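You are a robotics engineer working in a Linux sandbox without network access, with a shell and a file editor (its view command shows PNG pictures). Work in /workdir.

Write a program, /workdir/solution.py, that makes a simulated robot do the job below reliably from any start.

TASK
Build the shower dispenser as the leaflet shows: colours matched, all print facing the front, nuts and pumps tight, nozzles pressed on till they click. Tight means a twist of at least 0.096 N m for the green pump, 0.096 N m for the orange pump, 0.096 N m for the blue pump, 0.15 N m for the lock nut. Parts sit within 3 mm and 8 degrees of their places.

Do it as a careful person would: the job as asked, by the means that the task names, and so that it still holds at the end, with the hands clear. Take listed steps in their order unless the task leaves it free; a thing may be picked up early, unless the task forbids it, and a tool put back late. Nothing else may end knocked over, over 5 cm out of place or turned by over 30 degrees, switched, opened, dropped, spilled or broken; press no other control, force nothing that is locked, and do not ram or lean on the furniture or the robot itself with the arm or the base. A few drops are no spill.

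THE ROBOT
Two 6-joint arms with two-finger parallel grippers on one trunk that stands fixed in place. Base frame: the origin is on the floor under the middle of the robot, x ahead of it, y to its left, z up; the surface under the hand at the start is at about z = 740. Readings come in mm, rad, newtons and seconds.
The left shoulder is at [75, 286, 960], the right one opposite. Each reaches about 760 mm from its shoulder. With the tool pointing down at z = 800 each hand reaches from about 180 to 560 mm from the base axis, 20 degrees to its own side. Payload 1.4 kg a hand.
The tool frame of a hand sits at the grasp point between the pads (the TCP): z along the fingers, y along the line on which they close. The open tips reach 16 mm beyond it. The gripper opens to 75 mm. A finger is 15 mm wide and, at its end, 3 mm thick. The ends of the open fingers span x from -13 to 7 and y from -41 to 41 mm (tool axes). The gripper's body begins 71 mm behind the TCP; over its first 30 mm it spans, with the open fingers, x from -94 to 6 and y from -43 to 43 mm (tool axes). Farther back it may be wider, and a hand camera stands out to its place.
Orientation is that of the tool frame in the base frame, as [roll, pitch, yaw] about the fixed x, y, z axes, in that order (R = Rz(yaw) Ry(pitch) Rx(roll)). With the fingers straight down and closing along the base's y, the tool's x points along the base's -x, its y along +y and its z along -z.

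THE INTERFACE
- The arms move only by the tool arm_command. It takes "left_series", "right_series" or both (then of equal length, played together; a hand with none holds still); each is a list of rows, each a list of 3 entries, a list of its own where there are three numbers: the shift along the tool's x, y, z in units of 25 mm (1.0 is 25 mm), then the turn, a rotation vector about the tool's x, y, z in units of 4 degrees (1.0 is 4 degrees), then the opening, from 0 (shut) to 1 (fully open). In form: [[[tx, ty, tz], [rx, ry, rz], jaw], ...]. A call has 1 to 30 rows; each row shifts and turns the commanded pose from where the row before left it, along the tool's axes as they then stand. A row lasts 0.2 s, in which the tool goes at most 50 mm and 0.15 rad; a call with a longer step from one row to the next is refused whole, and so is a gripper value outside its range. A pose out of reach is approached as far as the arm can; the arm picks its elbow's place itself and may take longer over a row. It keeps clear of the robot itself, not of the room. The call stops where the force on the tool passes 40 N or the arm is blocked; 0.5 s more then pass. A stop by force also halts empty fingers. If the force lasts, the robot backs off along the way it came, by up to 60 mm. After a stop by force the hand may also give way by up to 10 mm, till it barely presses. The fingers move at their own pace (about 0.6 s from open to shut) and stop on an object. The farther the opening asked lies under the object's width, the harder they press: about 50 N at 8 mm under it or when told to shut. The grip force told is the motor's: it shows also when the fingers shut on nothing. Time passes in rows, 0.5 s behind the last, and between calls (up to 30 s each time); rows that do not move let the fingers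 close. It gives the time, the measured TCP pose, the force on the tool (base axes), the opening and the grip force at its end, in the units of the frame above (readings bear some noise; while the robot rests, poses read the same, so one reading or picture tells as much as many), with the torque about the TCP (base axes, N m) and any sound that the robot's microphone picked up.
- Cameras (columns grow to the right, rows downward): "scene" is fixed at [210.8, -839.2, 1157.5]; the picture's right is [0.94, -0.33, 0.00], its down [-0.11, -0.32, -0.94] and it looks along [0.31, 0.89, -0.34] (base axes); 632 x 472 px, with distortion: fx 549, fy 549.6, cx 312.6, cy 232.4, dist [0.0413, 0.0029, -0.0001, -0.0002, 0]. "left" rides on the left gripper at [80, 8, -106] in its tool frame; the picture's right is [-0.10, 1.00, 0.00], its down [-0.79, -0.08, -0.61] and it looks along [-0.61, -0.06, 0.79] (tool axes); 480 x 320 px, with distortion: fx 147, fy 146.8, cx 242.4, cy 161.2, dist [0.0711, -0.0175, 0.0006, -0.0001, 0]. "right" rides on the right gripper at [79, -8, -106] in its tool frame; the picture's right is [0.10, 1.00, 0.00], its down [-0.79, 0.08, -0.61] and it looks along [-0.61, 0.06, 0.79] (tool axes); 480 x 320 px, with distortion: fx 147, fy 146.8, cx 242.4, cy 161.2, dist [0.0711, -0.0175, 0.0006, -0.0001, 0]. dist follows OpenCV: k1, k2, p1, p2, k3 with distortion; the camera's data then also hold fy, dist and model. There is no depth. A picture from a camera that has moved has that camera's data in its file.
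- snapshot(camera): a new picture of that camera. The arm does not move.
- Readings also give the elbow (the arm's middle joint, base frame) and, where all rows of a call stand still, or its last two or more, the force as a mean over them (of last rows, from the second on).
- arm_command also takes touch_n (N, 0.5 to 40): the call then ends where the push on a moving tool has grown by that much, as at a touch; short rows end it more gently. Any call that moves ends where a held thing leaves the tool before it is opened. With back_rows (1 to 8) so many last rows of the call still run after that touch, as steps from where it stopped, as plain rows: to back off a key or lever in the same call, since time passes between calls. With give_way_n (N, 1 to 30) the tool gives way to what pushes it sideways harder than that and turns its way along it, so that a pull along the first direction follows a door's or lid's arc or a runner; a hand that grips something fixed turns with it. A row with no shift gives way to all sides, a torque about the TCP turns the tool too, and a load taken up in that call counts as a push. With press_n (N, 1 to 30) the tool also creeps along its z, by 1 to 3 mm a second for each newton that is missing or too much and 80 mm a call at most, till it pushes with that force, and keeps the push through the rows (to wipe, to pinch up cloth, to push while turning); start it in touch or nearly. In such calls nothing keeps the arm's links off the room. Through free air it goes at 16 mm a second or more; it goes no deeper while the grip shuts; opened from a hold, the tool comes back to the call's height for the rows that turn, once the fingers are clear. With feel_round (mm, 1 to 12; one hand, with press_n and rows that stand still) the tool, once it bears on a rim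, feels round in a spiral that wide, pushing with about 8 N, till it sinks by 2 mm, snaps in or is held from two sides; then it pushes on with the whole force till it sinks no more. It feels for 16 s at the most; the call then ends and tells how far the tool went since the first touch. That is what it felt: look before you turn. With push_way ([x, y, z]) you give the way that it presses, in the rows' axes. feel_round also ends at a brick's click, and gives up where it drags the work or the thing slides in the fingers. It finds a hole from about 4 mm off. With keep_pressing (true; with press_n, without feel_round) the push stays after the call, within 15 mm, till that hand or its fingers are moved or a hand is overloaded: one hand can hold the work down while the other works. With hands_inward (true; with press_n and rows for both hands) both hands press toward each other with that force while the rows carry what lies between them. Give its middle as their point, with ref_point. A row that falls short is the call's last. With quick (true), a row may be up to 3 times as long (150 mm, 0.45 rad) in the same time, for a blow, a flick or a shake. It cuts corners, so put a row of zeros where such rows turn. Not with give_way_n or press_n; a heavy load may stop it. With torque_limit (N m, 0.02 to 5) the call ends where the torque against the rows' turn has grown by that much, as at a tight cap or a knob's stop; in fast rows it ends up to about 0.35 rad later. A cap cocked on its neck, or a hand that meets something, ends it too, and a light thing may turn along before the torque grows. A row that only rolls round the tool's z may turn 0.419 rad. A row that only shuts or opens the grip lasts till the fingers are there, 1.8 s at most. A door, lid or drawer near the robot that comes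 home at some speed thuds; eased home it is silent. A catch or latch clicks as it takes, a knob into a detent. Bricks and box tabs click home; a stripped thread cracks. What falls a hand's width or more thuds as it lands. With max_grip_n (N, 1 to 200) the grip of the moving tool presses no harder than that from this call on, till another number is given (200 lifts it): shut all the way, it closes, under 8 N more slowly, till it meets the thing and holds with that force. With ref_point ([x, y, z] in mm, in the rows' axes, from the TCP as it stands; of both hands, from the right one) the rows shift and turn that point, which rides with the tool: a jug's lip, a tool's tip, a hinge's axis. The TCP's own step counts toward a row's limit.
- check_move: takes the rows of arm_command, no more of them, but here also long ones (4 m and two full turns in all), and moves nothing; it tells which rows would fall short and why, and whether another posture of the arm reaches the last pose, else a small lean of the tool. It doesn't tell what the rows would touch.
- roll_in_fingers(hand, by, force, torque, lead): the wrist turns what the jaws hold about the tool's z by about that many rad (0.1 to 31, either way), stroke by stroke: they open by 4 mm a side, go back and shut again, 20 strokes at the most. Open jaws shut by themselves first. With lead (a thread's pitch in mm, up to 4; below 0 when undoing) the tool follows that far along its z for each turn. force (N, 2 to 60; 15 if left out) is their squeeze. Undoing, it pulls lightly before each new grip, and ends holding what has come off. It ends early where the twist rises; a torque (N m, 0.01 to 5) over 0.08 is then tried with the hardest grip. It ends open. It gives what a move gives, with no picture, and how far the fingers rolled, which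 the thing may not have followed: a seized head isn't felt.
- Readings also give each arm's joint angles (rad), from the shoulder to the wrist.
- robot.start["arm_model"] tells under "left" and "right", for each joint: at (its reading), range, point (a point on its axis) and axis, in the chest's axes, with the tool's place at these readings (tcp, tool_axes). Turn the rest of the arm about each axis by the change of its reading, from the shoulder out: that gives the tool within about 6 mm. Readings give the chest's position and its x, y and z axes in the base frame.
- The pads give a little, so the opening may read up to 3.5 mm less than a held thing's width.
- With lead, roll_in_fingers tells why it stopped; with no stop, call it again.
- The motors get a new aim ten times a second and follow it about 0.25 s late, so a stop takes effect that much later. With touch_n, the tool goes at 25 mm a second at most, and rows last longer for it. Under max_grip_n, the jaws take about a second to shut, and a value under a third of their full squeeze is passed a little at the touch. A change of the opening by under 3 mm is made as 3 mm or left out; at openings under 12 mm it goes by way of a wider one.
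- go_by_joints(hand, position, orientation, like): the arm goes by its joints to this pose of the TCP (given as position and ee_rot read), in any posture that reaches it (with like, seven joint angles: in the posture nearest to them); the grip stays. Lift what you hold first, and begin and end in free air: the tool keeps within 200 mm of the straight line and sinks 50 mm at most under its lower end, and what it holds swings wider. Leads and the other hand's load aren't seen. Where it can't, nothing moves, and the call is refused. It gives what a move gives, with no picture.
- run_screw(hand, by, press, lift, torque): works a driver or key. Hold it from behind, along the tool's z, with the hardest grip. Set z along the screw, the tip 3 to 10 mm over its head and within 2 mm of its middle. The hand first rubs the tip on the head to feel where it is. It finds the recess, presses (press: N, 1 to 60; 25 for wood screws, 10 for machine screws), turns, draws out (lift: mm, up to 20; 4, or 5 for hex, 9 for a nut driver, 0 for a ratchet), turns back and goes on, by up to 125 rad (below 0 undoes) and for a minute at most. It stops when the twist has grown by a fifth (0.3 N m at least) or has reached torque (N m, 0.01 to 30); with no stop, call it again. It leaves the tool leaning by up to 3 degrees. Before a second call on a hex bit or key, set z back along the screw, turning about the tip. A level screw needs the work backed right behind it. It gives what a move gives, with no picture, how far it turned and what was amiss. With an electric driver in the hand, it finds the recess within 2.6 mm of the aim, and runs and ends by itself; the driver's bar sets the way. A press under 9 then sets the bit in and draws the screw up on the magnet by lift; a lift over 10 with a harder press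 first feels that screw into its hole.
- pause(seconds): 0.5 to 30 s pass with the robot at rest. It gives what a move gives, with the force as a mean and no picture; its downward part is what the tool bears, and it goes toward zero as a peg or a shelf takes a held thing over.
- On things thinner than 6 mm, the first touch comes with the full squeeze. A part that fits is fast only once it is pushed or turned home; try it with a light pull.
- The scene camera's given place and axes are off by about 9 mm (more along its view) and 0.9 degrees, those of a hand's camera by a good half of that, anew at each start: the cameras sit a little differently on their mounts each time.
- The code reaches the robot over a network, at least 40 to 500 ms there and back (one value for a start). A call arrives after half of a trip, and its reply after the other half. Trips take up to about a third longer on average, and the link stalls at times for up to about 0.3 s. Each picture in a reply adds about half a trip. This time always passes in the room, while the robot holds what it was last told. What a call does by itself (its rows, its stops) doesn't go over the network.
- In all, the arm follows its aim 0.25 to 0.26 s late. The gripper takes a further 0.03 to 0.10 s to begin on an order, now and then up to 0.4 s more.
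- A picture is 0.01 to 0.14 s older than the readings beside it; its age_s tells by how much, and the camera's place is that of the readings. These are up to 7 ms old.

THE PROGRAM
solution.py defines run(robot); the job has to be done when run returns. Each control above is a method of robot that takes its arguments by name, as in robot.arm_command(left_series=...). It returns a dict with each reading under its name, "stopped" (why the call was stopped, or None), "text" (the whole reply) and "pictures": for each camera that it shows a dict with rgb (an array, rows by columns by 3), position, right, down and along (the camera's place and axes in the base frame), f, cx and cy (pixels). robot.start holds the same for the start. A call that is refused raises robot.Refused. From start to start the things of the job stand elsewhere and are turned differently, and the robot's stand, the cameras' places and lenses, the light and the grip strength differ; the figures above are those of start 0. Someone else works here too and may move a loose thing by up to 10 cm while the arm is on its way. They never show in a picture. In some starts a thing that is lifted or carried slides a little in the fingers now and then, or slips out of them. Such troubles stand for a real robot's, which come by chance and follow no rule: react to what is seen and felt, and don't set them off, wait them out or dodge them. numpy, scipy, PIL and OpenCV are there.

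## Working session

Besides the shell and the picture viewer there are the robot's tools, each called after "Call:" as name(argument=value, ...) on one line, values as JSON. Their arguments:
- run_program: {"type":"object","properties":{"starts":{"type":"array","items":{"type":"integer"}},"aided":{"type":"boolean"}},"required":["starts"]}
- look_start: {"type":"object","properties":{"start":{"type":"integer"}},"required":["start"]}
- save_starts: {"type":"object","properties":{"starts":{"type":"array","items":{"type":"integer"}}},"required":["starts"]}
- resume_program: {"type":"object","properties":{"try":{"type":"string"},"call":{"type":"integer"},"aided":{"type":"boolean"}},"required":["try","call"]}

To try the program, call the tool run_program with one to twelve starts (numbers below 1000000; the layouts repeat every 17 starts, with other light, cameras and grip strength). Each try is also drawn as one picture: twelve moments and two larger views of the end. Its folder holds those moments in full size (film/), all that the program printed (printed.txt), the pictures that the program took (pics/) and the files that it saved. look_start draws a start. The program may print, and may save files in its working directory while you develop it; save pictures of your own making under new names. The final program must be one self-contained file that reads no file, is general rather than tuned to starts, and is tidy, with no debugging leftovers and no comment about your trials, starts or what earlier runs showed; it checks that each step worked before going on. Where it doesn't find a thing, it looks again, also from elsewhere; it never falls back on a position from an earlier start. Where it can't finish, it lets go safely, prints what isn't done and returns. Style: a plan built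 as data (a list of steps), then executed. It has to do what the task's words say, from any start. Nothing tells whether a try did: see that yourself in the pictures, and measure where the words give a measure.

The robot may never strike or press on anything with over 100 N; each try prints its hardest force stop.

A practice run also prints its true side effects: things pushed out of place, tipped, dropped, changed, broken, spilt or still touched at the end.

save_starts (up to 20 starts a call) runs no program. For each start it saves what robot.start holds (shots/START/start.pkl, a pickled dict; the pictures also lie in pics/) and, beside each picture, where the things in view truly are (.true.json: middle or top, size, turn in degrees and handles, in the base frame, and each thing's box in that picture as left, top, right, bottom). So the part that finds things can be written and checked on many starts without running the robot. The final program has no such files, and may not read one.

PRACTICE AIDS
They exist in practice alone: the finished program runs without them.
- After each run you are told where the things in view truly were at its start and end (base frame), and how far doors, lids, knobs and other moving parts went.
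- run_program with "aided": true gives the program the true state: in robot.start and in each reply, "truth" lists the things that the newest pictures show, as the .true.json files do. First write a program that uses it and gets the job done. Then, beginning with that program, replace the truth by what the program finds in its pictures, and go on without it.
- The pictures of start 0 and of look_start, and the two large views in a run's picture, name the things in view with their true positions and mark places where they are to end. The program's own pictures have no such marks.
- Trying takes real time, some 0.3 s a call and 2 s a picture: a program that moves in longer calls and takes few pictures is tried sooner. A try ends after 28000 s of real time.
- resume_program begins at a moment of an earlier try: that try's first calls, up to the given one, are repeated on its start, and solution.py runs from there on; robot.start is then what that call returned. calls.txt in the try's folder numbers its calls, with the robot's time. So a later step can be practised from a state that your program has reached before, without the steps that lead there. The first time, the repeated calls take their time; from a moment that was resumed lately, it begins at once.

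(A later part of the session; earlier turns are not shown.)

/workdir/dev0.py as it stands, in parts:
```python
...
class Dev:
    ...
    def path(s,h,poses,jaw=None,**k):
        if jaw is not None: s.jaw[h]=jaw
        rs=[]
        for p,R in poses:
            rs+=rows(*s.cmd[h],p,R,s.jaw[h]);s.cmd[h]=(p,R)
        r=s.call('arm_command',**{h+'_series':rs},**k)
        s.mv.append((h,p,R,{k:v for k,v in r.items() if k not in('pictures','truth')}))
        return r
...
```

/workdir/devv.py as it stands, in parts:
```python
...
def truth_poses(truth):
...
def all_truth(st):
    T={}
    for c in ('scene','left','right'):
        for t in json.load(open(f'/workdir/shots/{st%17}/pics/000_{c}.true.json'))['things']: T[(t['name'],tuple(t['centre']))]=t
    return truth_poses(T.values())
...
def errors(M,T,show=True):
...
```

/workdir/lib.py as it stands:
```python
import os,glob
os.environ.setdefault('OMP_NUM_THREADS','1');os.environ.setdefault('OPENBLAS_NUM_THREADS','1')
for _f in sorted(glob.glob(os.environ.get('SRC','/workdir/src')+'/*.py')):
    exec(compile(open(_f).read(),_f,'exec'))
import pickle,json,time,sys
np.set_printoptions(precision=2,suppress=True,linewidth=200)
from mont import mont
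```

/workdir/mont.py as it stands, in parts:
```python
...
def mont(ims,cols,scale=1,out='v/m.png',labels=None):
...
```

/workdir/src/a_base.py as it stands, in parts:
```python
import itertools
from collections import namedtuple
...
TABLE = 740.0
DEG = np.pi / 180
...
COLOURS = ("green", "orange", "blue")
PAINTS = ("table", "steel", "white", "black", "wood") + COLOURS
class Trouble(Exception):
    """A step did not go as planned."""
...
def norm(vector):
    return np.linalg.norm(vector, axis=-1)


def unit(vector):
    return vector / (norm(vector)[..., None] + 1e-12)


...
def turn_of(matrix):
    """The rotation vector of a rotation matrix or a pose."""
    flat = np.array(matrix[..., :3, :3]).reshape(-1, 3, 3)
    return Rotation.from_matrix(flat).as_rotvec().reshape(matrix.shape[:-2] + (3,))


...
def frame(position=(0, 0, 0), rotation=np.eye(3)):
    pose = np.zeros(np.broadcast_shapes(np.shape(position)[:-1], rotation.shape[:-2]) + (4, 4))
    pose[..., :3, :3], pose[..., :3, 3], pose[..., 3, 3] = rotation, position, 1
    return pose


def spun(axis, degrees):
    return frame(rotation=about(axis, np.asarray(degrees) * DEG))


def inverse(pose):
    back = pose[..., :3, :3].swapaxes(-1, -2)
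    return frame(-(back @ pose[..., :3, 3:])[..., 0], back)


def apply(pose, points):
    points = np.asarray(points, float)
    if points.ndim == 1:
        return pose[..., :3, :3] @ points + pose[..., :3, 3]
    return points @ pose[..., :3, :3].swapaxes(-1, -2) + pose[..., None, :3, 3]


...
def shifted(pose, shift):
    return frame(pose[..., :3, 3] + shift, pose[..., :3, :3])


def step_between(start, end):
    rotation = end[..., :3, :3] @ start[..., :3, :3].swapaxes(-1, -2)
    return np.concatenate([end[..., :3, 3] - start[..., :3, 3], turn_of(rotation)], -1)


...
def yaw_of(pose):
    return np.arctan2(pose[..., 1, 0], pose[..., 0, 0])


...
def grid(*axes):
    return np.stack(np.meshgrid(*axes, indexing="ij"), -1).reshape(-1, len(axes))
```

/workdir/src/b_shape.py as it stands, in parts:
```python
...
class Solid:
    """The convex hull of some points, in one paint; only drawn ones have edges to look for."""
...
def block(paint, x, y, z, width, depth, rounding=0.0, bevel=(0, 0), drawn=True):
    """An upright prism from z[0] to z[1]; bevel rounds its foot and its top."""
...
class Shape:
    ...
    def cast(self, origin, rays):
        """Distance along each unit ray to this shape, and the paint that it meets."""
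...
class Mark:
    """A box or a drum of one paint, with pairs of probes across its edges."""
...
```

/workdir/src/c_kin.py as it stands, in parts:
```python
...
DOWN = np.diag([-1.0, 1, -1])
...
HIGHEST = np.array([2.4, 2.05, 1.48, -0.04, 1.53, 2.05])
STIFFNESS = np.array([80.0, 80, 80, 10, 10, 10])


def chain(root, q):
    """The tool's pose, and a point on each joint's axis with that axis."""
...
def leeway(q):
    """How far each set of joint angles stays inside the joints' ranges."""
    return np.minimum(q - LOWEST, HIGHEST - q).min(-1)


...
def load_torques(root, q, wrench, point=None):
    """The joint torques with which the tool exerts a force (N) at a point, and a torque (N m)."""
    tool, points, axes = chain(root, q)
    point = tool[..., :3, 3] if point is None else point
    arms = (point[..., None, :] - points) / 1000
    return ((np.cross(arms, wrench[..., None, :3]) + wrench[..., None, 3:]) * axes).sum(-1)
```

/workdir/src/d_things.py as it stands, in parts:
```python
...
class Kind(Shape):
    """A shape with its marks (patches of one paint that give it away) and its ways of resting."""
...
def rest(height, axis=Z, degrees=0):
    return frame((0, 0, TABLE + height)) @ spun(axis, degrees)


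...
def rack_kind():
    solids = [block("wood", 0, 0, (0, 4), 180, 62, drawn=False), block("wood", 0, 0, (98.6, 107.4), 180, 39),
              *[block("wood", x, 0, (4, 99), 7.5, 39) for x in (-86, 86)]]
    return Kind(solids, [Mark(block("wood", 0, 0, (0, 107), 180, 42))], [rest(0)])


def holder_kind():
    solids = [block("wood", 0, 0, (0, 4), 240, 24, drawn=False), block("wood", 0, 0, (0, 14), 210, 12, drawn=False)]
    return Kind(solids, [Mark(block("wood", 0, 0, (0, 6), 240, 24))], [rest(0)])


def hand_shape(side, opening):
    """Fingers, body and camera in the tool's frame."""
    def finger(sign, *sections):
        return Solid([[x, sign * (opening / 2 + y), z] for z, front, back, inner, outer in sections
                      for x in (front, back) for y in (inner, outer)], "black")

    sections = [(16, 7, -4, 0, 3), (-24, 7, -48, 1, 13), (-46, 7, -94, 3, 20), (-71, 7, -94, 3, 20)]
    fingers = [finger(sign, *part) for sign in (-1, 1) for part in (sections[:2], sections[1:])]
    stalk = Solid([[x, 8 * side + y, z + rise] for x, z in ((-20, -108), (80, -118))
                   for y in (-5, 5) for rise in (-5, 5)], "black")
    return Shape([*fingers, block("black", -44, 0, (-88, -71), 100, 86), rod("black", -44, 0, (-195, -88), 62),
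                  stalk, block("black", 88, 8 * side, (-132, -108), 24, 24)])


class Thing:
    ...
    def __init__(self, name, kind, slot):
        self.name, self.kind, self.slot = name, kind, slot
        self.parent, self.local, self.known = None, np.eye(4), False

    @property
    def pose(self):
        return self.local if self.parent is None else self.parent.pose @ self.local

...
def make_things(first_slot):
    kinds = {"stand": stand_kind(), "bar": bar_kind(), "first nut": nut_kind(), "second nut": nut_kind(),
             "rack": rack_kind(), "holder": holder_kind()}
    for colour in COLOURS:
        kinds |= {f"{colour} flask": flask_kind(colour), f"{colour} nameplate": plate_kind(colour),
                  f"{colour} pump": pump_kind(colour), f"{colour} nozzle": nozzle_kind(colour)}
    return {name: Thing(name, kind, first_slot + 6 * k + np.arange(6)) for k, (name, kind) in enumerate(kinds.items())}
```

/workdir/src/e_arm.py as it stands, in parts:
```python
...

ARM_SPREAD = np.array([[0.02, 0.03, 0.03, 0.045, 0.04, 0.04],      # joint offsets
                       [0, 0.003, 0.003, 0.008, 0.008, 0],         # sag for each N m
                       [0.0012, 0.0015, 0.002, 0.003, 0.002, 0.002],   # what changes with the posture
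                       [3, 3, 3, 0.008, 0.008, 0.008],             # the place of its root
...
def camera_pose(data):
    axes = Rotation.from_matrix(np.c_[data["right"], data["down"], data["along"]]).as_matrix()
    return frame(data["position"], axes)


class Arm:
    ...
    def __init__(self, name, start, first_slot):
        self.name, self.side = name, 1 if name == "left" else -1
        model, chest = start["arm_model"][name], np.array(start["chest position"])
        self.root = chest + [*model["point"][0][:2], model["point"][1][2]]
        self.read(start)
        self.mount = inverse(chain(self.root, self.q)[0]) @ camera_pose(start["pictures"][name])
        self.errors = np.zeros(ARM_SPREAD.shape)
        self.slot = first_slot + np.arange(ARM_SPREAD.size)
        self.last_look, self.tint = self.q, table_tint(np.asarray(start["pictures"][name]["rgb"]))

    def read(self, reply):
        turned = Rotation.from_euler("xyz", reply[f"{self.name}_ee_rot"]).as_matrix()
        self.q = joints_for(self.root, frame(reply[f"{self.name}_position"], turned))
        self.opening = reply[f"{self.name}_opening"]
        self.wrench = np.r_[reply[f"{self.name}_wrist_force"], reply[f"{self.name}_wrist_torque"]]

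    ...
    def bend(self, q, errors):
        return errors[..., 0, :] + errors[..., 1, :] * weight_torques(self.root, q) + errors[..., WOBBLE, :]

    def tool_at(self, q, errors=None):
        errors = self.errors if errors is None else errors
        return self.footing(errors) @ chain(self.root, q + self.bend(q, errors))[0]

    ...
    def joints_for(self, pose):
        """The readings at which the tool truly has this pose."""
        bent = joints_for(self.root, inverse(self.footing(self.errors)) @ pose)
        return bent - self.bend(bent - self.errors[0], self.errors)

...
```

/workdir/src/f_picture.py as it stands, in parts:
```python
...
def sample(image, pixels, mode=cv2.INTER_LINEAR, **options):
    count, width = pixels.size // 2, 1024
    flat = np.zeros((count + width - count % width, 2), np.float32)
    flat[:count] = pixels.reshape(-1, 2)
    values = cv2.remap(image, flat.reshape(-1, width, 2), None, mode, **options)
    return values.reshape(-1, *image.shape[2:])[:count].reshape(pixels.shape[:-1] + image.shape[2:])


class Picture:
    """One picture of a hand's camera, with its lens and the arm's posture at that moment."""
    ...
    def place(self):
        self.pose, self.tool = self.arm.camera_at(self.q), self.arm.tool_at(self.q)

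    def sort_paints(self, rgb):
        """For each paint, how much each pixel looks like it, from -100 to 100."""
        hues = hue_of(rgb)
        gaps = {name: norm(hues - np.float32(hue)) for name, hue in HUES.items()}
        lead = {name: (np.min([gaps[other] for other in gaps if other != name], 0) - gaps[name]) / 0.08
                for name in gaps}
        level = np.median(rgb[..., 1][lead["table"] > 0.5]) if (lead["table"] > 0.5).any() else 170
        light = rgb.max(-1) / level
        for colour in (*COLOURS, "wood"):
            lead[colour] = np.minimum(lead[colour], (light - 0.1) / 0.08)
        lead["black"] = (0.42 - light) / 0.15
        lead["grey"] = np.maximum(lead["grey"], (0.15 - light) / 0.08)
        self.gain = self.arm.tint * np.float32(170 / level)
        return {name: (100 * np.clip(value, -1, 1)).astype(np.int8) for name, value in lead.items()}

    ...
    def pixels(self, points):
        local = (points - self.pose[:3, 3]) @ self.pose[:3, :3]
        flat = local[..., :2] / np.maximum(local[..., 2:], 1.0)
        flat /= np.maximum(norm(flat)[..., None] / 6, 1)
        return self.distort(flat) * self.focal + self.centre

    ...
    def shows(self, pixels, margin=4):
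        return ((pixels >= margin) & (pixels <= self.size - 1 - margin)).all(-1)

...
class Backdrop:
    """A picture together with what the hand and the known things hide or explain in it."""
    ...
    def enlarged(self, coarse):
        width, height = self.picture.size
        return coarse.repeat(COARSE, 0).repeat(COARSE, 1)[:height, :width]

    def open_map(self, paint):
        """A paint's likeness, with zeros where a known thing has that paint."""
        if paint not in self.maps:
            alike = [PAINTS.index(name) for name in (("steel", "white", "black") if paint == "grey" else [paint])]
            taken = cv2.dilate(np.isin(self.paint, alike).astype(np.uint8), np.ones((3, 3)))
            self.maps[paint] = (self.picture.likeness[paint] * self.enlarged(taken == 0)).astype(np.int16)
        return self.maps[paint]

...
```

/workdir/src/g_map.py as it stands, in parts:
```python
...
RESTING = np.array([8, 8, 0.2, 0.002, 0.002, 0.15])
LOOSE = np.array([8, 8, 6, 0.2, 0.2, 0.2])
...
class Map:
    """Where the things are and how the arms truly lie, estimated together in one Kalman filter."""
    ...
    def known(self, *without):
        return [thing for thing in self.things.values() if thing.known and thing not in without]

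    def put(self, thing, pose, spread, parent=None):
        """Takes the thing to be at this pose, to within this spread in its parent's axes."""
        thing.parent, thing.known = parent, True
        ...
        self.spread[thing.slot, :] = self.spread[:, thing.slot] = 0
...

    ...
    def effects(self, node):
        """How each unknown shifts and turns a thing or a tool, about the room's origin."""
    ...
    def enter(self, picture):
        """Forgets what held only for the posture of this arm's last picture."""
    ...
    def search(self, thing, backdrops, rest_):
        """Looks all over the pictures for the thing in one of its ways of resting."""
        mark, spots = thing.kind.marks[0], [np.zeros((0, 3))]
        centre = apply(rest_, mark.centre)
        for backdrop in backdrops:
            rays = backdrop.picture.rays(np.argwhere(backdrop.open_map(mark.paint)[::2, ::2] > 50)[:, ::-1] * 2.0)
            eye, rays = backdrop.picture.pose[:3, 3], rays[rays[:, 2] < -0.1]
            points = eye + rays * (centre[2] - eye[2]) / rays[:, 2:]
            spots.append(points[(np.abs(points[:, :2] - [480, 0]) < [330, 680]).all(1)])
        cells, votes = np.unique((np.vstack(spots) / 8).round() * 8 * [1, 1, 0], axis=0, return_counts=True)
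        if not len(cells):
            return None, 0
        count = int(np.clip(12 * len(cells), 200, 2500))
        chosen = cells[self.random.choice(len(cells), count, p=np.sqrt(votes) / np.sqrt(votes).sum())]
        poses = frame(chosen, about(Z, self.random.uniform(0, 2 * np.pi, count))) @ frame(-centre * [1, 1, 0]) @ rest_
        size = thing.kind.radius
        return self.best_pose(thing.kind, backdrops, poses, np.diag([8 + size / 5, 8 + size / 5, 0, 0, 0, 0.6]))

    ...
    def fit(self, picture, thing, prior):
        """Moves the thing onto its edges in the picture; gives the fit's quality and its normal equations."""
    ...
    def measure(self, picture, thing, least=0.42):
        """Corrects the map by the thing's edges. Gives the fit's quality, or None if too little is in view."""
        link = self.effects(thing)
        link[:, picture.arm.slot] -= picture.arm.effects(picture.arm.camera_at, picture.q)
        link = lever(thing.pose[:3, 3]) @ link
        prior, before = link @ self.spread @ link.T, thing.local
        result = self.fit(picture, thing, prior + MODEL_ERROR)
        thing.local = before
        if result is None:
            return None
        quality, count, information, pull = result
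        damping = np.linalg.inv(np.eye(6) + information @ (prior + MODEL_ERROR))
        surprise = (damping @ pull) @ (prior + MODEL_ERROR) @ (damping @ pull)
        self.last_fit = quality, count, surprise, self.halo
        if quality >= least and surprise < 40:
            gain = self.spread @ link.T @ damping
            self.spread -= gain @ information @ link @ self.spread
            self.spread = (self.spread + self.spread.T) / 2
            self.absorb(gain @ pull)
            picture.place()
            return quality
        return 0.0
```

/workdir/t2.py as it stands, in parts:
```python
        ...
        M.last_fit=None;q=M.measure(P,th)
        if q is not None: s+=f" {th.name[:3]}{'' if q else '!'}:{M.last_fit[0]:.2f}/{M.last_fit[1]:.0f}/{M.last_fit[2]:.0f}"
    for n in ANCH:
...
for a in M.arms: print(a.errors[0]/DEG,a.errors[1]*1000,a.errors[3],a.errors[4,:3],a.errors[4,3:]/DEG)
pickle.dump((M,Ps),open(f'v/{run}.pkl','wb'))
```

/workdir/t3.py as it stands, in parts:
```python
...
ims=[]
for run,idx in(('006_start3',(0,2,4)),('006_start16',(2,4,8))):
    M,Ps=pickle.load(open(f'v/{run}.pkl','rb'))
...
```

View /workdir/v/m.png

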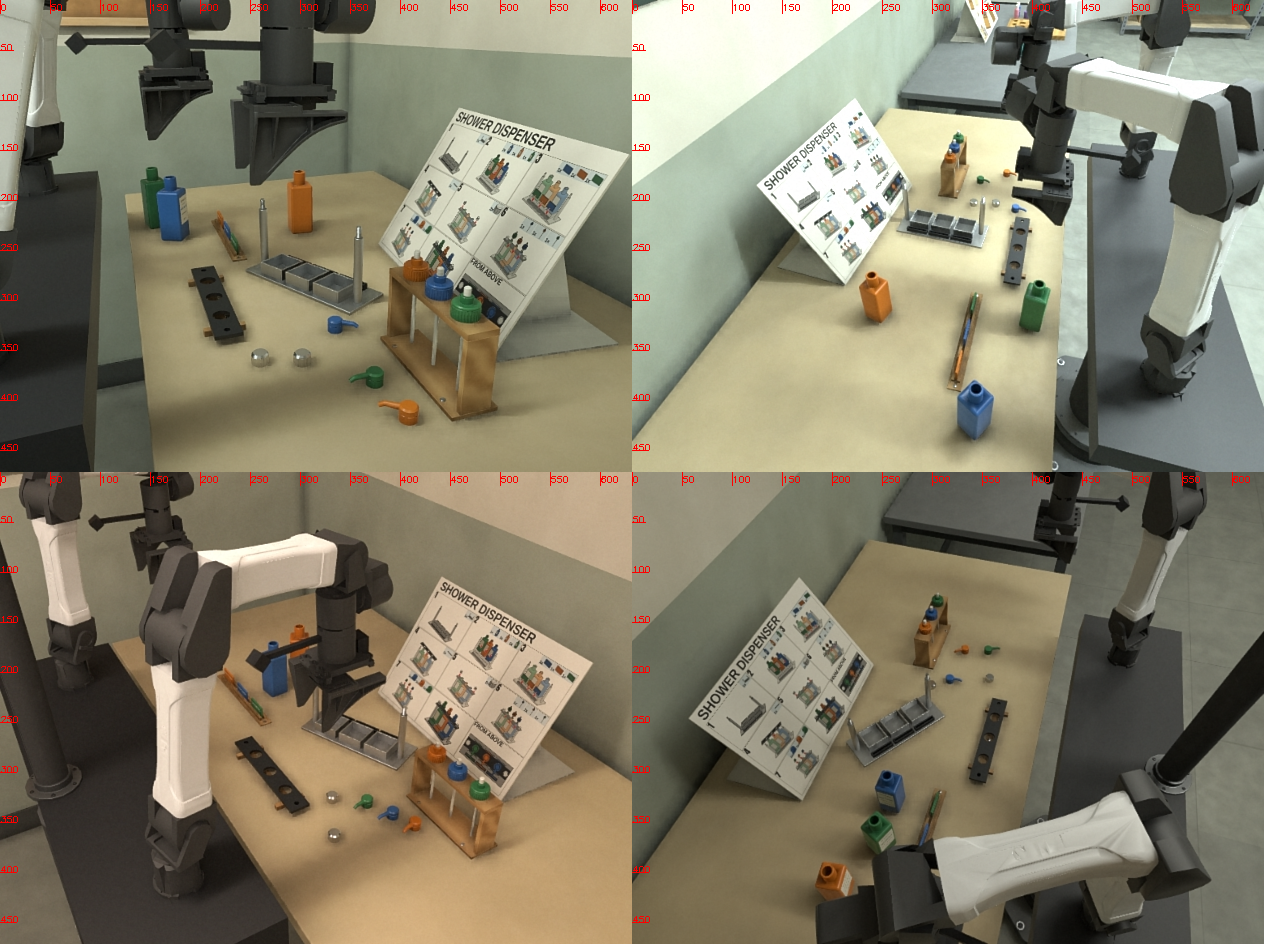

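```bash
cd /workdir; python3 - <<'E'
from devv import *
C={st:pickle.load(open(f'shots/{st}/start.pkl','rb'))['pictures']['scene'] for st in(0,5,6,10)}
def tri(obs):
    A=np.zeros((3,3));b=np.zeros(3);R=[]
    for st,(u,v) in obs.items():
        d=C[st];x=np.array([(u-d['cx'])/d['f'],(v-d['cy'])/d['fy']]);x=x/(1+d['dist'][0]*(x@x));r=unit(camera_pose(d)[:3,:3]@np.r_[x,1]);Q=np.eye(3)-np.outer(r,r);A+=Q;b+=Q@d['position'];R.append((Q,d['position']))
    p=np.linalg.solve(A,b);return p.round(),[round(norm(Q@(p-o))) for Q,o in R]
print('TL',tri({0:(458,108),5:(125,186),6:(442,105),10:(57,245)}))
print('TR',tri({0:(628,155),5:(223,99),6:(593,191),10:(167,106)}))
print('BL',tri({0:(380,243),5:(213,283),6:(380,223),10:(169,328)}))
print('BR',tri({5:(278,182),6:(508,328),10:(242,192)}))
print('plat',tri({5:(456,145),10:(451,143)}),tri({0:(97,171),6:(88,143)}))
print('table corner',tri({0:(125,193),6:(110,168)}),tri({5:(393,120),10:(440,104)}),tri({5:(257,108),10:(234,69)}))
E
cat > t4.py <<'E'
from devv import *
run=sys.argv[1];M,Ps=pickle.load(open(f'v/{run}.pkl','rb'));T=all_truth(int(run.split('start')[1]))
Ps=Ps[::2]
for n,th in M.things.items():
    if th.known: continue
    t0=time.time()
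    for P in Ps: P.place()
    Bs=[Backdrop(P,M.known()) for P in Ps];pose,sc=M.search(th,Bs,th.kind.rests[0]);s=''
    if sc>.3:
        M.put(th,pose,RESTING*[.4,.4,1,1,1,1])
        for P in Ps:
            M.enter(P);M.last_fit=None;q=M.measure(P,th)
            if q is not None: s+=f" {M.last_fit[0]:.2f}/{M.last_fit[1]:.0f}"
    print(n,f'{time.time()-t0:.1f}s {sc:.2f}',th.pose[:3,3],round(yaw_of(th.pose)/DEG),s)
errors(M,T)
pickle.dump((M,Ps),open(f'v/{run}b.pkl','wb'))
E
python3 t4.py 006_start16
```

```text
TL (array([883., 152., 982.]), [32, 26, 37, 48])
TR (array([ 866., -292.,  978.]), [26, 30, 33, 42])
BL (array([724., 154., 707.]), [26, 27, 41, 47])
BR (array([ 720., -307.,  691.]), [33, 18, 40])
plat (array([ 164., -477.,  839.]), [3, 3]) (array([165., 570., 855.]), [16, 16])
table corner (array([213., 565., 787.]), [3, 3]) (array([ 292., -398.,  973.]), [78, 78]) (array([ 937., -758.,  740.]), [8, 8])
first nut 0.9s 0.52 [ 228.93 -232.98  739.99] 176  0.74/20 0.68/15 0.54/9 0.77/23 1.00/16 0.77/19 0.78/18 0.67/14
second nut 0.9s 0.51 [ 310.84 -241.07  739.95] -103  0.76/17 0.73/21 0.91/17 0.72/10 0.90/13 0.77/24 0.89/12 0.87/17
rack 1.1s 0.58 [ 495.35 -331.    740.06] 89  0.74/89 0.77/56 0.87/54 0.73/94 0.74/48 0.95/38 0.77/59 0.91/51 0.70/47 0.64/78
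holder 1.2s 0.37 [346.78 221.31 740.  ] 89 
green nameplate 1.2s 0.45 [346.31 146.09 743.98] -91  0.89/11 0.79/28 0.85/31 0.90/28 0.77/15 0.80/18 0.51/14 0.75/13
green pump 0.9s 0.52 [ 492.92 -386.24  750.01] 31  0.72/55 0.63/25 0.77/65 0.63/35 0.66/8 0.63/20 0.76/47
green nozzle 1.6s 0.45 [ 440.68 -233.47  740.01] -97  0.87/19 0.90/14 0.80/31 0.90/16 0.87/19 0.86/35 0.91/16 0.89/17 0.82/35 0.87/20 0.95/25
orange nameplate 1.2s 0.30 [347.44 298.12 743.99] -90  0.87/13 0.84/15 0.60/17 0.20/14 0.80/11
orange pump 0.8s 0.49 [ 494.29 -276.2   750.  ] 106  0.63/30 0.43/42 0.95/48 0.74/58 0.60/28 0.87/38 0.88/50 0.67/27 0.79/38
orange nozzle 1.1s 0.31 [ 312.51 -315.91  740.03] 47  0.71/22 0.63/32 0.64/21 0.42/25 0.69/14 0.49/26 0.67/16 0.89/6 0.47/31
blue nameplate 1.3s 0.41 [346.04 222.18 743.99] 89  0.98/12 0.93/27 0.94/22 0.94/42 0.84/15 0.92/17 0.56/14 0.82/13
blue pump 1.0s 0.53 [ 493.25 -332.    750.02] 53  0.66/54 0.52/30 0.78/62 0.71/39 0.80/20 0.96/19 0.55/28 0.70/46
blue nozzle 1.5s 0.39 [ 502.27 -189.4   740.01] 90  0.91/18 0.94/18 0.81/28 0.90/19 0.62/53 0.96/16 0.74/16 0.75/29 0.61/29 0.90/19 0.94/26
 gauge [-7.64 -9.04] 0.77 ssta:0.7/0 gfla:1.8/-1 gnam:0.1/0 ofla:1.1/0 onam:1.8/1 bfla:2.3/1 bnam:0.6/0 bbar:0.3/0 gpum:1.3/0 gnoz:0.7/0 opum:0.8/0 onoz:0.4/103 bpum:1.5/0 bnoz:1.1/3 fnut:0.9/0 snut:1.5/0 MISSING []
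```

```bash
cd /workdir; python3 t4.py 006_start3 | tail -1; python3 t4.py 006_start1 | tail -1; cat > t5.py <<'E'
from devv import *
ims=[]
for run in('006_start16','006_start3','006_start1'):
    M,Ps=pickle.load(open(f'v/{run}b.pkl','rb'));B=M.things['bar'].pose[:3,3]
    xs,ys=np.meshgrid(np.arange(-120,520,1.5),np.arange(480,-420,-1.5));acc=[];
    for P in Ps:
        P.place();pts=np.stack([xs+B[0],ys+B[1],xs*0+740],-1);u=P.pixels(pts)
        ok=P.shows(u)&~sample(cv2.dilate(P.cast(grid(np.arange(320),np.arange(480))[:,::-1].reshape(320,480,2),[])[2].astype(np.uint8),np.ones((9,9))),u).astype(bool)&(norm(pts-P.pose[:3,3])<600)
        acc.append(np.where(ok[...,None],sample(P.raw*P.gain,u),np.nan).astype(np.float16))
    im=np.nan_to_num(np.nanmedian(np.array(acc,np.float32),0)).clip(0,255).astype(np.uint8)[...,::-1].copy()
    for x in range(-100,520,50): cv2.putText(im,str(x),(int((x+120)/1.5),10),0,.3,(0,0,255));im[:20,int((x+120)/1.5)]=(0,0,255)
    for y in range(-400,480,50): cv2.putText(im,str(y),(0,int((480-y)/1.5)),0,.3,(0,0,255));im[int((480-y)/1.5),-20:]=(0,0,255)
    ims.append(im)
mont(ims,3,1.2)
E
python3 t5.py 2>&1 | grep -v -i warn | tail -3
```

```text
 gauge [-7.47 -0.28] 0.13 ssta:0.5/-0 gfla:1.6/0 gnam:0.9/0 ofla:2.7/-1 onam:4.9/0 bfla:2.0/0 bnam:2.4/0 bbar:0.5/0 gpum:1.7/0 gnoz:1.2/-2 opum:0.7/0 bpum:1.7/0 bnoz:0.6/-4 fnut:0.6/0 snut:0.7/0 MISSING ['orange nozzle']
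 gauge [-5.96 -3.81] 0.67 ssta:0.5/0 gfla:1.0/0 gnam:0.9/0 ofla:1.2/-0 onam:2.0/0 bfla:1.3/-0 bnam:1.9/0 bbar:0.3/0 gpum:1.2/0 gnoz:1.0/-0 opum:0.3/0 onoz:0.3/-1 bpum:0.9/0 bnoz:0.4/-2 fnut:0.2/0 snut:0.2/0 MISSING []
  im=np.nan_to_num(np.nanmedian(np.array(acc,np.float32),0)).clip(0,255).astype(np.uint8)[...,::-1].copy()
```

View /workdir/v/m.png

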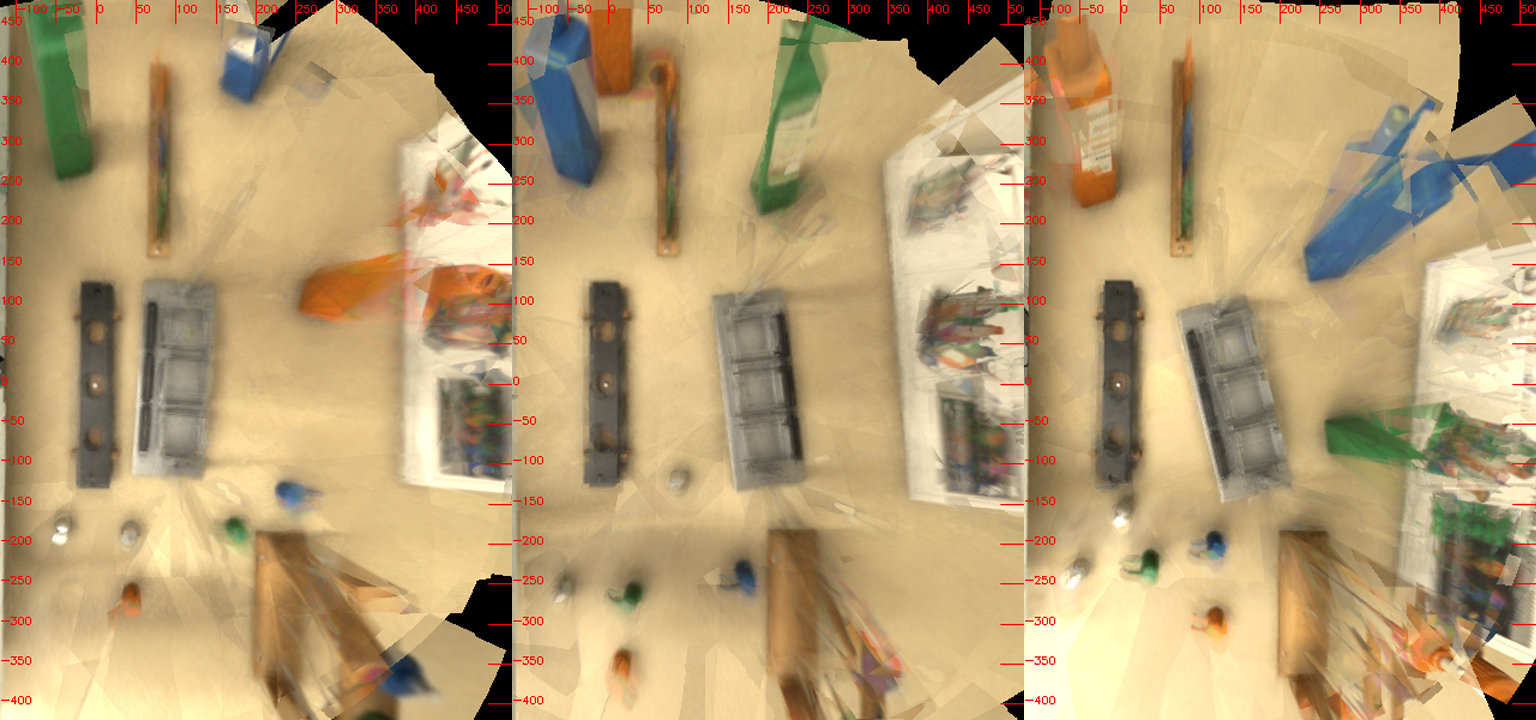

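```bash
cd /workdir; python3 - <<'E'
p='src/f_picture.py';s=open(p).read()
s=s.replace('''        lead = {name: (np.min([gaps[other] for other in gaps if other != name], 0) - gaps[name]) / 0.08
                for name in gaps}
''','''        lead = {name: (np.min([gaps[other] for other in gaps if other != name], 0) - gaps[name]) / 0.08
                for name in gaps}
        lead["orange"] = np.minimum(-0.58 - hues[..., 1], hues[..., 0] - 0.25) / 0.08
''')
s=s.replace('''            self.maps[paint] = (self.picture.likeness[paint] * self.enlarged(taken == 0)).astype(np.int16)
''','''            likeness = self.picture.likeness[paint]
            if paint == "orange":
                wooden = self.enlarged(self.paint == PAINTS.index("wood"))
                likeness = np.where(wooden, np.minimum(likeness, -self.picture.likeness["wood"]), likeness)
            self.maps[paint] = (likeness * self.enlarged(taken == 0)).astype(np.int16)
''')
open(p,'w').write(s)

p='src/d_things.py';s=open(p).read()
s=s.replace('''def hand_shape''','''def cradle_kind():
    """The two wooden supports that the bar lies on."""
    return Kind([block("wood", x, 0, (0, 13), 14, 62, drawn=False) for x in (-82, 82)], [], [rest(0)])


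def leaflet_kind():
    """The slanted board on its foot; its origin is the middle of its lower edge."""
    def prism(paint, *profile):
        return Solid([[x, y, z] for x in (-213, 213) for y, z in profile], paint, drawn=False)

    board = (0, 0), (170, 250), (173, 248), (3, -2)
    return Kind([prism("white", *board, (170, 0))], [Mark(prism("grey", *board))], [rest(0)])


def hand_shape''')
s=s.replace('''"rack": rack_kind(), "holder": holder_kind()}''','''"rack": rack_kind(), "holder": holder_kind(), "cradle": cradle_kind(), "leaflet": leaflet_kind()}''')
s=s.replace('''        self.parent, self.local, self.known = None, np.eye(4), False
''','''        self.parent, self.local, self.known = None, np.eye(4), False
        self.paleness = np.zeros((4, 2))    # for each side of a flask: pale probes seen, and all probes seen
''')
open(p,'w').write(s)

p='src/e_arm.py';s=open(p).read()
s=s.replace('''ARM_SPREAD = np.array([[0.02, 0.03, 0.03, 0.045, 0.04, 0.04],      # joint offsets
                       [0, 0.003, 0.003, 0.008, 0.008, 0],         # sag for each N m
''','''SAG = np.array([0, 0.0008, 0.0008, 0.005, 0.003, 0])
ARM_SPREAD = np.array([[0.012, 0.012, 0.012, 0.03, 0.03, 0.05],    # joint offsets
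                       [0, 0.0006, 0.0008, 0.003, 0.003, 0],       # sag for each N m
''').replace("errors[..., 1, :] * weight_torques","(SAG + errors[..., 1, :]) * weight_torques")
open(p,'w').write(s)

p='src/g_map.py';s=open(p).read()
s+='''
    def take_in(self, picture, *wanted):
        """Measures the known things in a picture, these first; gives the quality of each one's fit."""
        self.enter(picture)
        others = sorted(self.known(*wanted), key=lambda thing: -len(thing.kind.marks) * thing.kind.radius)
        fits = {thing: self.measure(picture, thing, 0.45 if thing in wanted else 0.6) for thing in [*wanted, *others]}
        for thing in fits:
            if fits[thing] and thing.name.endswith("flask"):
                self.read_label(picture, thing)
        return fits

    def read_label(self, picture, flask):
        """Counts pale spots on the flask's sides, and turns its frame so that the label is on the front."""
        patch = np.insert(grid(np.linspace(-13, 13, 5), np.linspace(40, 80, 7)), 1, -23, axis=1)
        sides = flask.pose @ spun(Z, [0, 90, 180, 270])
        points = apply(sides, patch)
        pixels, to_eye = picture.pixels(points), picture.pose[:3, 3] - points
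        seen = picture.shows(pixels) & (picture.cast(pixels, self.known())[0] > norm(to_eye) - 2)
        seen &= (unit(to_eye) * -sides[:, None, :3, 1]).sum(-1) > 0.3
        pale = sample(picture.likeness[flask.name.split()[0]].astype(np.int16), pixels) < 0
        flask.paleness += np.c_[(pale & seen).sum(1), seen.sum(1)]
        best = np.argmax((flask.paleness[:, 0] + 3) / (flask.paleness[:, 1] + 10))
        flask.local, flask.paleness = flask.local @ spun(Z, 90 * best), np.roll(flask.paleness, -best, 0)

    def find(self, thing, pictures, least=0.3, rests=None):
        """Searches the pictures for a thing and checks it by its edges; says whether it is known now."""
        thing.known = False
        for picture in pictures:
            picture.place()
        backdrops = [Backdrop(picture, self.known()) for picture in pictures]
        for k, rest_ in enumerate(thing.kind.rests[:rests]):
            pose, score = self.search(thing, backdrops, rest_)
            self.last_score = score
            if score < least:
                continue
            self.put(thing, pose, LOOSE if k else RESTING * [1 + 2 * (len(pictures) == 1)] ** np.array([1, 1, 0, 0, 0, 0]))
            fits = []
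            for picture in sorted(pictures, key=lambda picture: norm(picture.pose[:3, 3] - thing.middle)):
                self.enter(picture)
                fits.append(self.measure(picture, thing, 0.55))
            fits = [fit for fit in fits if fit is not None]
            self.last_fits = fits
            if not len(thing.kind.edges) or (fits and np.mean(np.array(fits) > 0) >= 0.4):
                return True
            thing.known = False
        return False
'''
s=s.replace('''        link = self.effects(thing)
        link[:, picture.arm.slot]''','''        if not len(thing.kind.edges) or not picture.shows(picture.pixels(thing.middle), -100):
            return None
        link = self.effects(thing)
        link[:, picture.arm.slot]''')
s=s.replace("RESTING * [1 + 2 * (len(pictures) == 1)] ** np.array([1, 1, 0, 0, 0, 0]))","RESTING if len(pictures) > 1 else RESTING * [3, 3, 1, 1, 1, 1])")
s=s.replace("< [330, 680]","< [400, 680]").replace("points[:, :2] - [480, 0]","points[:, :2] - [550, 0]")
open(p,'w').write(s)
E
cat > src/h_space.py <<'E'


# ---------------------------------------------------------------- free space

PLATFORM_EDGE, PLATFORM_TOP = 168.0, 865.0


@functools.cache
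def hand_skin(side, opening):
    """Points on the hand, closer together towards the fingertips."""
    solids = hand_shape(side, opening).solids
    return np.vstack([solid.skin(5 if solid.centre[2] > -20 else 9) for solid in solids]).astype(np.float32)


@functools.cache
def kind_skin(kind):
    return np.vstack([solid.skin(7) for solid in kind.solids]).astype(np.float32)


def depth_in(kind, points):
    """How deep the deepest of the points lies in the shape; below zero outside."""
    return np.max([-(points @ solid.planes[:, :3].T + solid.planes[:, 3]).max(-1).min(-1)
                   for solid in kind.solids], 0)


class Space:
    """A height map of the things on the table, widened by several margins."""
    CELL, CORNER, CELLS = 2.0, np.array([60.0, -760.0]), np.array([450, 760])
    MARGINS = np.array([1, 3, 6, 10, 16, 50])

    def __init__(self, things):
        height = np.zeros(self.CELLS, np.float32)
        height[:int((PLATFORM_EDGE - self.CORNER[0]) / self.CELL)] = PLATFORM_TOP
        for thing in things:
            for solid in thing.kind.solids:
                self.stamp(height, solid, thing.pose)
        self.maps = []
        for margin in self.MARGINS:
            disc = cv2.getStructuringElement(cv2.MORPH_ELLIPSE, [2 * int(margin / self.CELL) + 1] * 2)
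            self.maps.append(cv2.dilate(height, disc) + np.float32(margin))
        self.maps = np.array(self.maps).reshape(len(self.MARGINS), -1)

    def stamp(self, height, solid, pose):
        corners = (apply(pose, solid.corners)[:, :2] - self.CORNER) / self.CELL
        low, high = np.clip([corners.min(0) - 1, corners.max(0) + 2], 0, self.CELLS).astype(int)
        cells = grid(np.arange(low[0], high[0]), np.arange(low[1], high[1]))
        planes = solid.planes @ inverse(pose)
        outside = ((cells + 0.5) * self.CELL + self.CORNER) @ planes[:, :2].T + planes[:, 3] - 0.8
        level = -outside / np.where(np.abs(planes[:, 2]) < 1e-6, 1e-6, planes[:, 2])
        top = np.where(planes[:, 2] > -1e-6, level, np.inf).min(1)
        there = top > np.where(planes[:, 2] > -1e-6, TABLE, level).max(1)
        np.maximum.at(height, tuple(cells[there].T), top[there] - 0.8)

    def cells(self, points):
        cells = np.clip((points[..., :2] - self.CORNER) / self.CELL, 0, self.CELLS - 1).astype(np.int32)
        return cells[..., 0] * self.CELLS[1] + cells[..., 1]

    def room(self, poses, points):
        """For each pose, the widest margin that these points keep; 0 where they touch."""
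        room = np.zeros(len(poses))
        for rows in np.array_split(np.arange(len(poses)), 1 + len(poses) // 200):
            placed = apply(poses[rows].astype(np.float32), points)
            cells, z = self.cells(placed), placed[..., 2]
            clear = z.min(1, initial=np.inf) > TABLE + 0.8
            for margin, height in zip(self.MARGINS[:-1], self.maps):
                clear[clear] = (z[clear] > height[cells[clear]]).all(1)
                room[rows[clear]] = margin
        return room

    def arm_room(self, arm, q, points):
        """The same for postures of an arm, with its wrist and forearm."""
        joints = chain(arm.root, q)[1]
        links = np.stack([joints[:, 4], joints[:, 3], joints[:, 2:4].mean(1)], 1)
        clear = (links[..., 2] > np.maximum(self.maps[-1][self.cells(links)], TABLE + 50)).all(1)
        return self.room(arm.tool_at(q), points) * clear

    def route(self, arm, start, goal, points):
        """Postures to pass from one posture to another with these points of the hand and its load."""
        @functools.cache
        def room_between(a, b):
            a, b = np.array(a), np.array(b)
            q = np.linspace(a, b, 2 + int(np.abs(b - a) @ [500, 450, 350, 250, 200, 150] / 14))
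            return self.arm_room(arm, q[1:], points).min()

        def ways_out(q):
            pose = arm.tool_at(q)
            inward = unit((arm.root - pose[:3, 3]) * [1, 1, 0])
            moves = grid([0, 35, 70, 110, 160, 220], [0, 50, 120, -60])
            found = arm.joints_for(shifted(pose, moves[:, :1] * Z + moves[:, 1:] * inward))
            return [q, *found[1:][leeway(found[1:]) > 0.04]]

        ends = np.maximum(self.arm_room(arm, np.array([start, goal]), points), 0)
        hubs = [[], *[[np.r_[yaw, HOME[1:5], roll]] for yaw, roll in ((start[0], start[5]), (goal[0], goal[5]))]]
        routes = [np.array([start, a, *hub, b, goal]) for a in ways_out(start) for b in ways_out(goal) for hub in hubs]
        routes.sort(key=lambda route: norm(np.diff(route, axis=0) * [4, 4, 3, 2, 2, 1]).sum())
        for margin in (16, 10, 6, 3):
            for route in routes:
                needs = [min(margin, ends[0]), *[margin] * (len(route) - 3), min(margin, ends[1])]
                if all(norm(b - a) < 1e-9 or room_between(tuple(a), tuple(b)) >= need
                       for a, b, need in zip(route, route[1:], needs)):
                    return [b for a, b in zip(route, route[1:]) if norm(b - a) > 1e-9]
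        raise Trouble(f"no free way for the {arm.name} arm")
E
sed -i 's/^import itertools/import functools\nimport itertools/' src/a_base.py
cat >> src/c_kin.py <<'E'
E
python3 - <<'E'
p='/workdir/src/c_kin.py';s=open(p).read()
s=s.replace("STIFFNESS = np.array([80.0, 80, 80, 10, 10, 10])\n","HOME = np.array([0.0, -0.12, 0.22, -0.35, 0, 0])\nSTIFFNESS = np.array([80.0, 80, 80, 10, 10, 10])     # N m for each rad\nFRICTION = np.array([3, 11, 8, 4.5, 3, 5]) / 1000    # rad by which a joint trails its aim\n")
open(p,'w').write(s)
p='/workdir/src/e_arm.py';s=open(p).read()
s=s.replace('''        self.last_look, self.tint''','''        self.aim, self.droop, self.jaw = self.q, np.zeros(6), self.opening / 75
        self.last_look, self.tint''')
open(p,'w').write(s)
E
cat > src/i_rig.py <<'E'


# ---------------------------------------------------------------- moving and looking

class Rig:
    """The robot's controls, with the soft joints' lag made up for."""

    def __init__(self, robot):
        self.robot, self.map = robot, Map(robot.start)
        self.arms, self.things = self.map.arms, self.map.things
        self.stopped, self.sounds = None, []

    def call(self, control, **arguments):
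        reply = getattr(self.robot, control)(**arguments)
        for arm in self.arms:
            arm.read(reply)
        self.stopped = reply["stopped"]
        return reply

    def held(self, arm):
        return next((thing for thing in self.map.known() if thing.parent is arm), None)

    def look(self, arm, *wanted):
        """Takes a picture and corrects the map by it; says whether all wanted things were where expected."""
        self.picture = Picture(self.robot.snapshot(camera=arm.name)["pictures"][arm.name], arm)
        arm.q = self.picture.q
        fits = self.map.take_in(self.picture, *wanted)
        return all(fits[thing] for thing in wanted)

    def send(self, arm, aims, **options):
        """Sends one row for each of these aims of the joints; says whether all were run."""
        poses = chain(arm.root, np.array([arm.aim, *aims]))[0]
        steps = inverse(poses[:-1]) @ poses[1:]
        rows = [[list(shift), list(rotation), float(arm.jaw)] for shift, rotation in
                zip((steps[:, :3, 3] / 25).tolist(), (turn_of(steps) / (4 * DEG)).tolist())]
        for first in range(0, len(rows), 30):
            self.call("arm_command", **{f"{arm.name}_series": rows[first:first + 30]}, **options)
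            if self.stopped:
                arm.aim, arm.astray = arm.q - load_torques(arm.root, arm.q, arm.wrench) / STIFFNESS, True
                return False
        arm.aim = aims[-1]
        return True

    def paced(self, arm, start, end, speed):
        """Aims from one posture to the next, with a soft start and stop; speed is in mm a second."""
        poses = chain(arm.root, np.linspace(start, end, 9))[0]
        steps = step_between(poses[:-1], poses[1:])
        rows = 8 * max(norm(steps[:, :3]).max() / min(0.2 * speed, 46), norm(steps[:, 3:]).max() / 0.14)
        count = int(np.ceil(rows + min(rows, 1.5)))
        pace = np.minimum(np.minimum(np.arange(1, count + 1) / 2, np.arange(count, 0, -1) / 2.5), 1)
        if pace.sum() < rows:
            pace = np.ones(count)
        return list(start + np.outer(np.cumsum(pace) / pace.sum(), end - start))

    def drive(self, arm, goals, speed=230, free=True, extra=0.0, **options):
        """Moves the joints through these readings; extra is added to the aims, to push with."""
        aims, here, lead = [arm.aim], arm.q, arm.aim - arm.q
        for goal in goals:
            moving = np.abs(goal - here) > 0.0006
            drag = FRICTION * np.sign(goal - here)
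            lead = np.where(moving | (not free), arm.droop + drag * moving + extra, lead)
            start, here = here + lead, np.where(moving, goal, here)
            aims += self.paced(arm, aims[-1], start, 230) + self.paced(arm, start, here + lead, speed)
        done = self.send(arm, aims[1:] or aims, **options)
        if done and free:
            arm.droop = arm.droop + 0.7 * moving * np.clip(here - arm.q, -0.015, 0.015)
        return done

    def settle(self, arm, goal, within=0.7, tries=4):
        """Corrects the joints in free air till the tool is this near its goal, in mm."""
        for _ in range(tries):
            miss = step_between(arm.pose, arm.tool_at(goal))
            if norm(miss[:3]) < within and norm(miss[3:]) < within / 100:
                break
            self.drive(arm, [goal])

    def rebase(self, arm):
        """Makes the robot's aim and the one reckoned here the same again."""
        pose = chain(arm.root, arm.q + arm.droop)[0]
        arm.aim, arm.astray = arm.q + arm.droop, False
        self.call("go_by_joints", hand=arm.name, position=pose[:3, 3].tolist(),
                  orientation=Rotation.from_matrix(pose[:3, :3]).as_euler("xyz").tolist())

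    def grip(self, arm, opening, newtons=200):
        arm.jaw = float(np.clip(opening / 75, 0, 1))
        self.send(arm, [arm.aim], max_grip_n=newtons)

    def skin(self, arm):
        """Points on the hand and on what it holds."""
        load = self.held(arm)
        points = hand_skin(arm.side, round(arm.opening / 3) * 3)
        return points if load is None else np.vstack([points, apply(load.local, kind_skin(load.kind))], dtype=np.float32)

    def space(self, *without):
        return Space([thing for thing in self.map.known(*without) if thing.parent not in self.arms])

    def travel(self, arm, goal):
        """Goes round all things to a posture."""
        if not self.drive(arm, self.space().route(arm, arm.q, goal, self.skin(arm))):
            raise Trouble(f"the {arm.name} arm was stopped on its way: {self.stopped}")


def aimed(position, heading, pitch=0.0, roll=0.0):
    """A tool pose that leans towards a heading; the camera lies behind it, unless rolled. In degrees."""
    return frame(position) @ spun(Z, heading) @ spun(Y, -np.asarray(pitch)) @ spun(Z, roll) @ frame(rotation=DOWN)
E
cat > dev.py <<'E'
# dev wrapper: logging and truth comparison
from devv import *
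LOG=dict(moves=[],looks=[])
class Spy:
    def __init__(s,r): s.r=r;s.start=r.start;s.Refused=r.Refused;s.n=0;s.t=0;s.truth=None;s.last=None
    def __getattr__(s,k):
        def f(**a):
            r=getattr(s.r,k)(**a);s.n+=1;s.t=r.get('t',s.t);s.last=r
            if k=='snapshot': s.truth=r.get('truth')
            elif r['stopped']: print(f'  [{s.n}] STOP',k,r['stopped'])
            return r
        return f
E
cat > solution.py <<'E'
import sys; sys.path.insert(0,'/workdir')
from dev import *
def run(robot):
    R=Rig(Spy(robot));rec=[]
    d0=R.drive
    def drive(arm,goals,**k):
        q0=arm.q;r=d0(arm,goals,**k);rec.append((arm.name,q0,goals[-1],arm.aim,arm.q,R.robot.t));return r
    R.drive=drive
    for a in R.arms:
        q=a.q;R.rebase(a);print(a.name,'rebase',(a.aim-a.q)*1000,R.robot.t,R.robot.last['text'][-200:] if a.side<0 else '')
    for a in R.arms: R.drive(a,[HOME+[a.side*.5,0,0,0,0,0]])
    Ps=[];M=R.map
    VIEWS=[((330,110,1000),0,10,0),((400,60,990),-25,30,0),((360,100,960),-10,0,-80),((380,130,950),-30,10,90),((400,300,990),0,35,0),((330,330,960),0,0,0),((400,330,960),10,10,-90),((380,420,980),25,30,0),((360,420,960),20,0,70)]
    for a in R.arms:
        s=a.side
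        for (x,y,z),hd,pi,ro in VIEWS:
            q=a.joints_for(aimed((x,s*y,z),s*hd,pi,s*ro));R.drive(a,[q]);R.look(a);Ps.append(R.picture)
            for n in['stand','bar']+[c+' flask' for c in COLOURS]:
                if not M.things[n].known: M.find(M.things[n],[R.picture],.42,1)
        rng=np.random.default_rng(1)
        for k in range(3):
            p=np.array([rng.uniform(330,430),s*rng.uniform(50,300),960]);T=aimed(p,-s*15,rng.uniform(10,40),rng.uniform(-30,30));R.drive(a,[a.joints_for(T)])
            for dz,dl in((-25,0),(-10,2),(0,1),(-10,1),(10,0)):
                T=shifted(T,[rng.normal()*dl,rng.normal()*dl,dz]);q=a.joints_for(T);e=[]
                for i in range(3):
                    R.drive(a,[q],speed=60);e.append(norm(a.pose[:3,3]-T[:3,3]))
                if s<0: print(dz,dl,np.array(e),end=' ')
            if s<0: print()
        R.drive(a,[HOME+[s*.5,0,0,0,0,0]])
    pickle.dump(rec,open('rec.pkl','wb'));pickle.dump((M,Ps),open('survey.pkl','wb'))
    for n in['leaflet','rack','holder']+list(M.things):
        t=M.things[n]
        if not t.known and t.kind.marks:
            ok=M.find(t,Ps,.25);print(n[:3],n[-4:],f'{M.last_score:.2f}',end='; ')
    print();errors(M,truth_poses(robot.start['truth']))
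E
python3 - <<'E'
from devv import *
S=pickle.load(open('shots/0/start.pkl','rb'));M=Map(S);a=M.arms[0]
print(chain(a.root,HOME+[.5,0,0,0,0,0])[0])
VIEWS=[((330,110,1000),0,10,0),((400,60,990),-25,30,0),((360,100,960),-10,0,-80),((380,130,950),-30,10,90),((400,300,990),0,35,0),((330,330,960),0,0,0),((400,330,960),10,10,-90),((380,420,980),25,30,0),((360,420,960),20,0,70)]
for p,hd,pi,ro in VIEWS:
    q=a.joints_for(aimed(p,hd,pi,ro));print(q,leeway(q))
print(len(hand_skin(1,40)))
E
sed -i "s/^def run(robot):/def run(robot):/" solution.py
```

```text
[[  -0.85   -0.48    0.22  283.77]
 [  -0.46    0.88    0.12  422.44]
 [  -0.25    0.     -0.97 1013.53]
 [   0.      0.      0.      1.  ]]
[-0.59  0.23 -0.11 -0.28  0.1   0.58] 0.23592858052552548
[-0.64  0.24 -0.02 -0.74  0.1   0.17] 0.701506517392678
[-0.68  0.44 -0.22 -0.23  0.   -0.89] 0.18970554676154003
[-0.36  0.2   0.15 -0.54 -0.03  1.41] 0.49826475612382376
[-0.   -0.13  0.4  -0.89  0.    0.  ] 0.8531837071167935
[ 0.09  0.16  0.15 -0.32  0.   -0.09] 0.2787660570094017
[-0.06  0.13  0.2  -0.51  0.04 -1.34] 0.46932941475177486
[ 0.35 -0.05  0.33 -0.82  0.04  0.08] 0.7787293353389518
[ 0.5   0.26  0.02 -0.3  -0.    1.07] 0.25613021375428785
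1446
```

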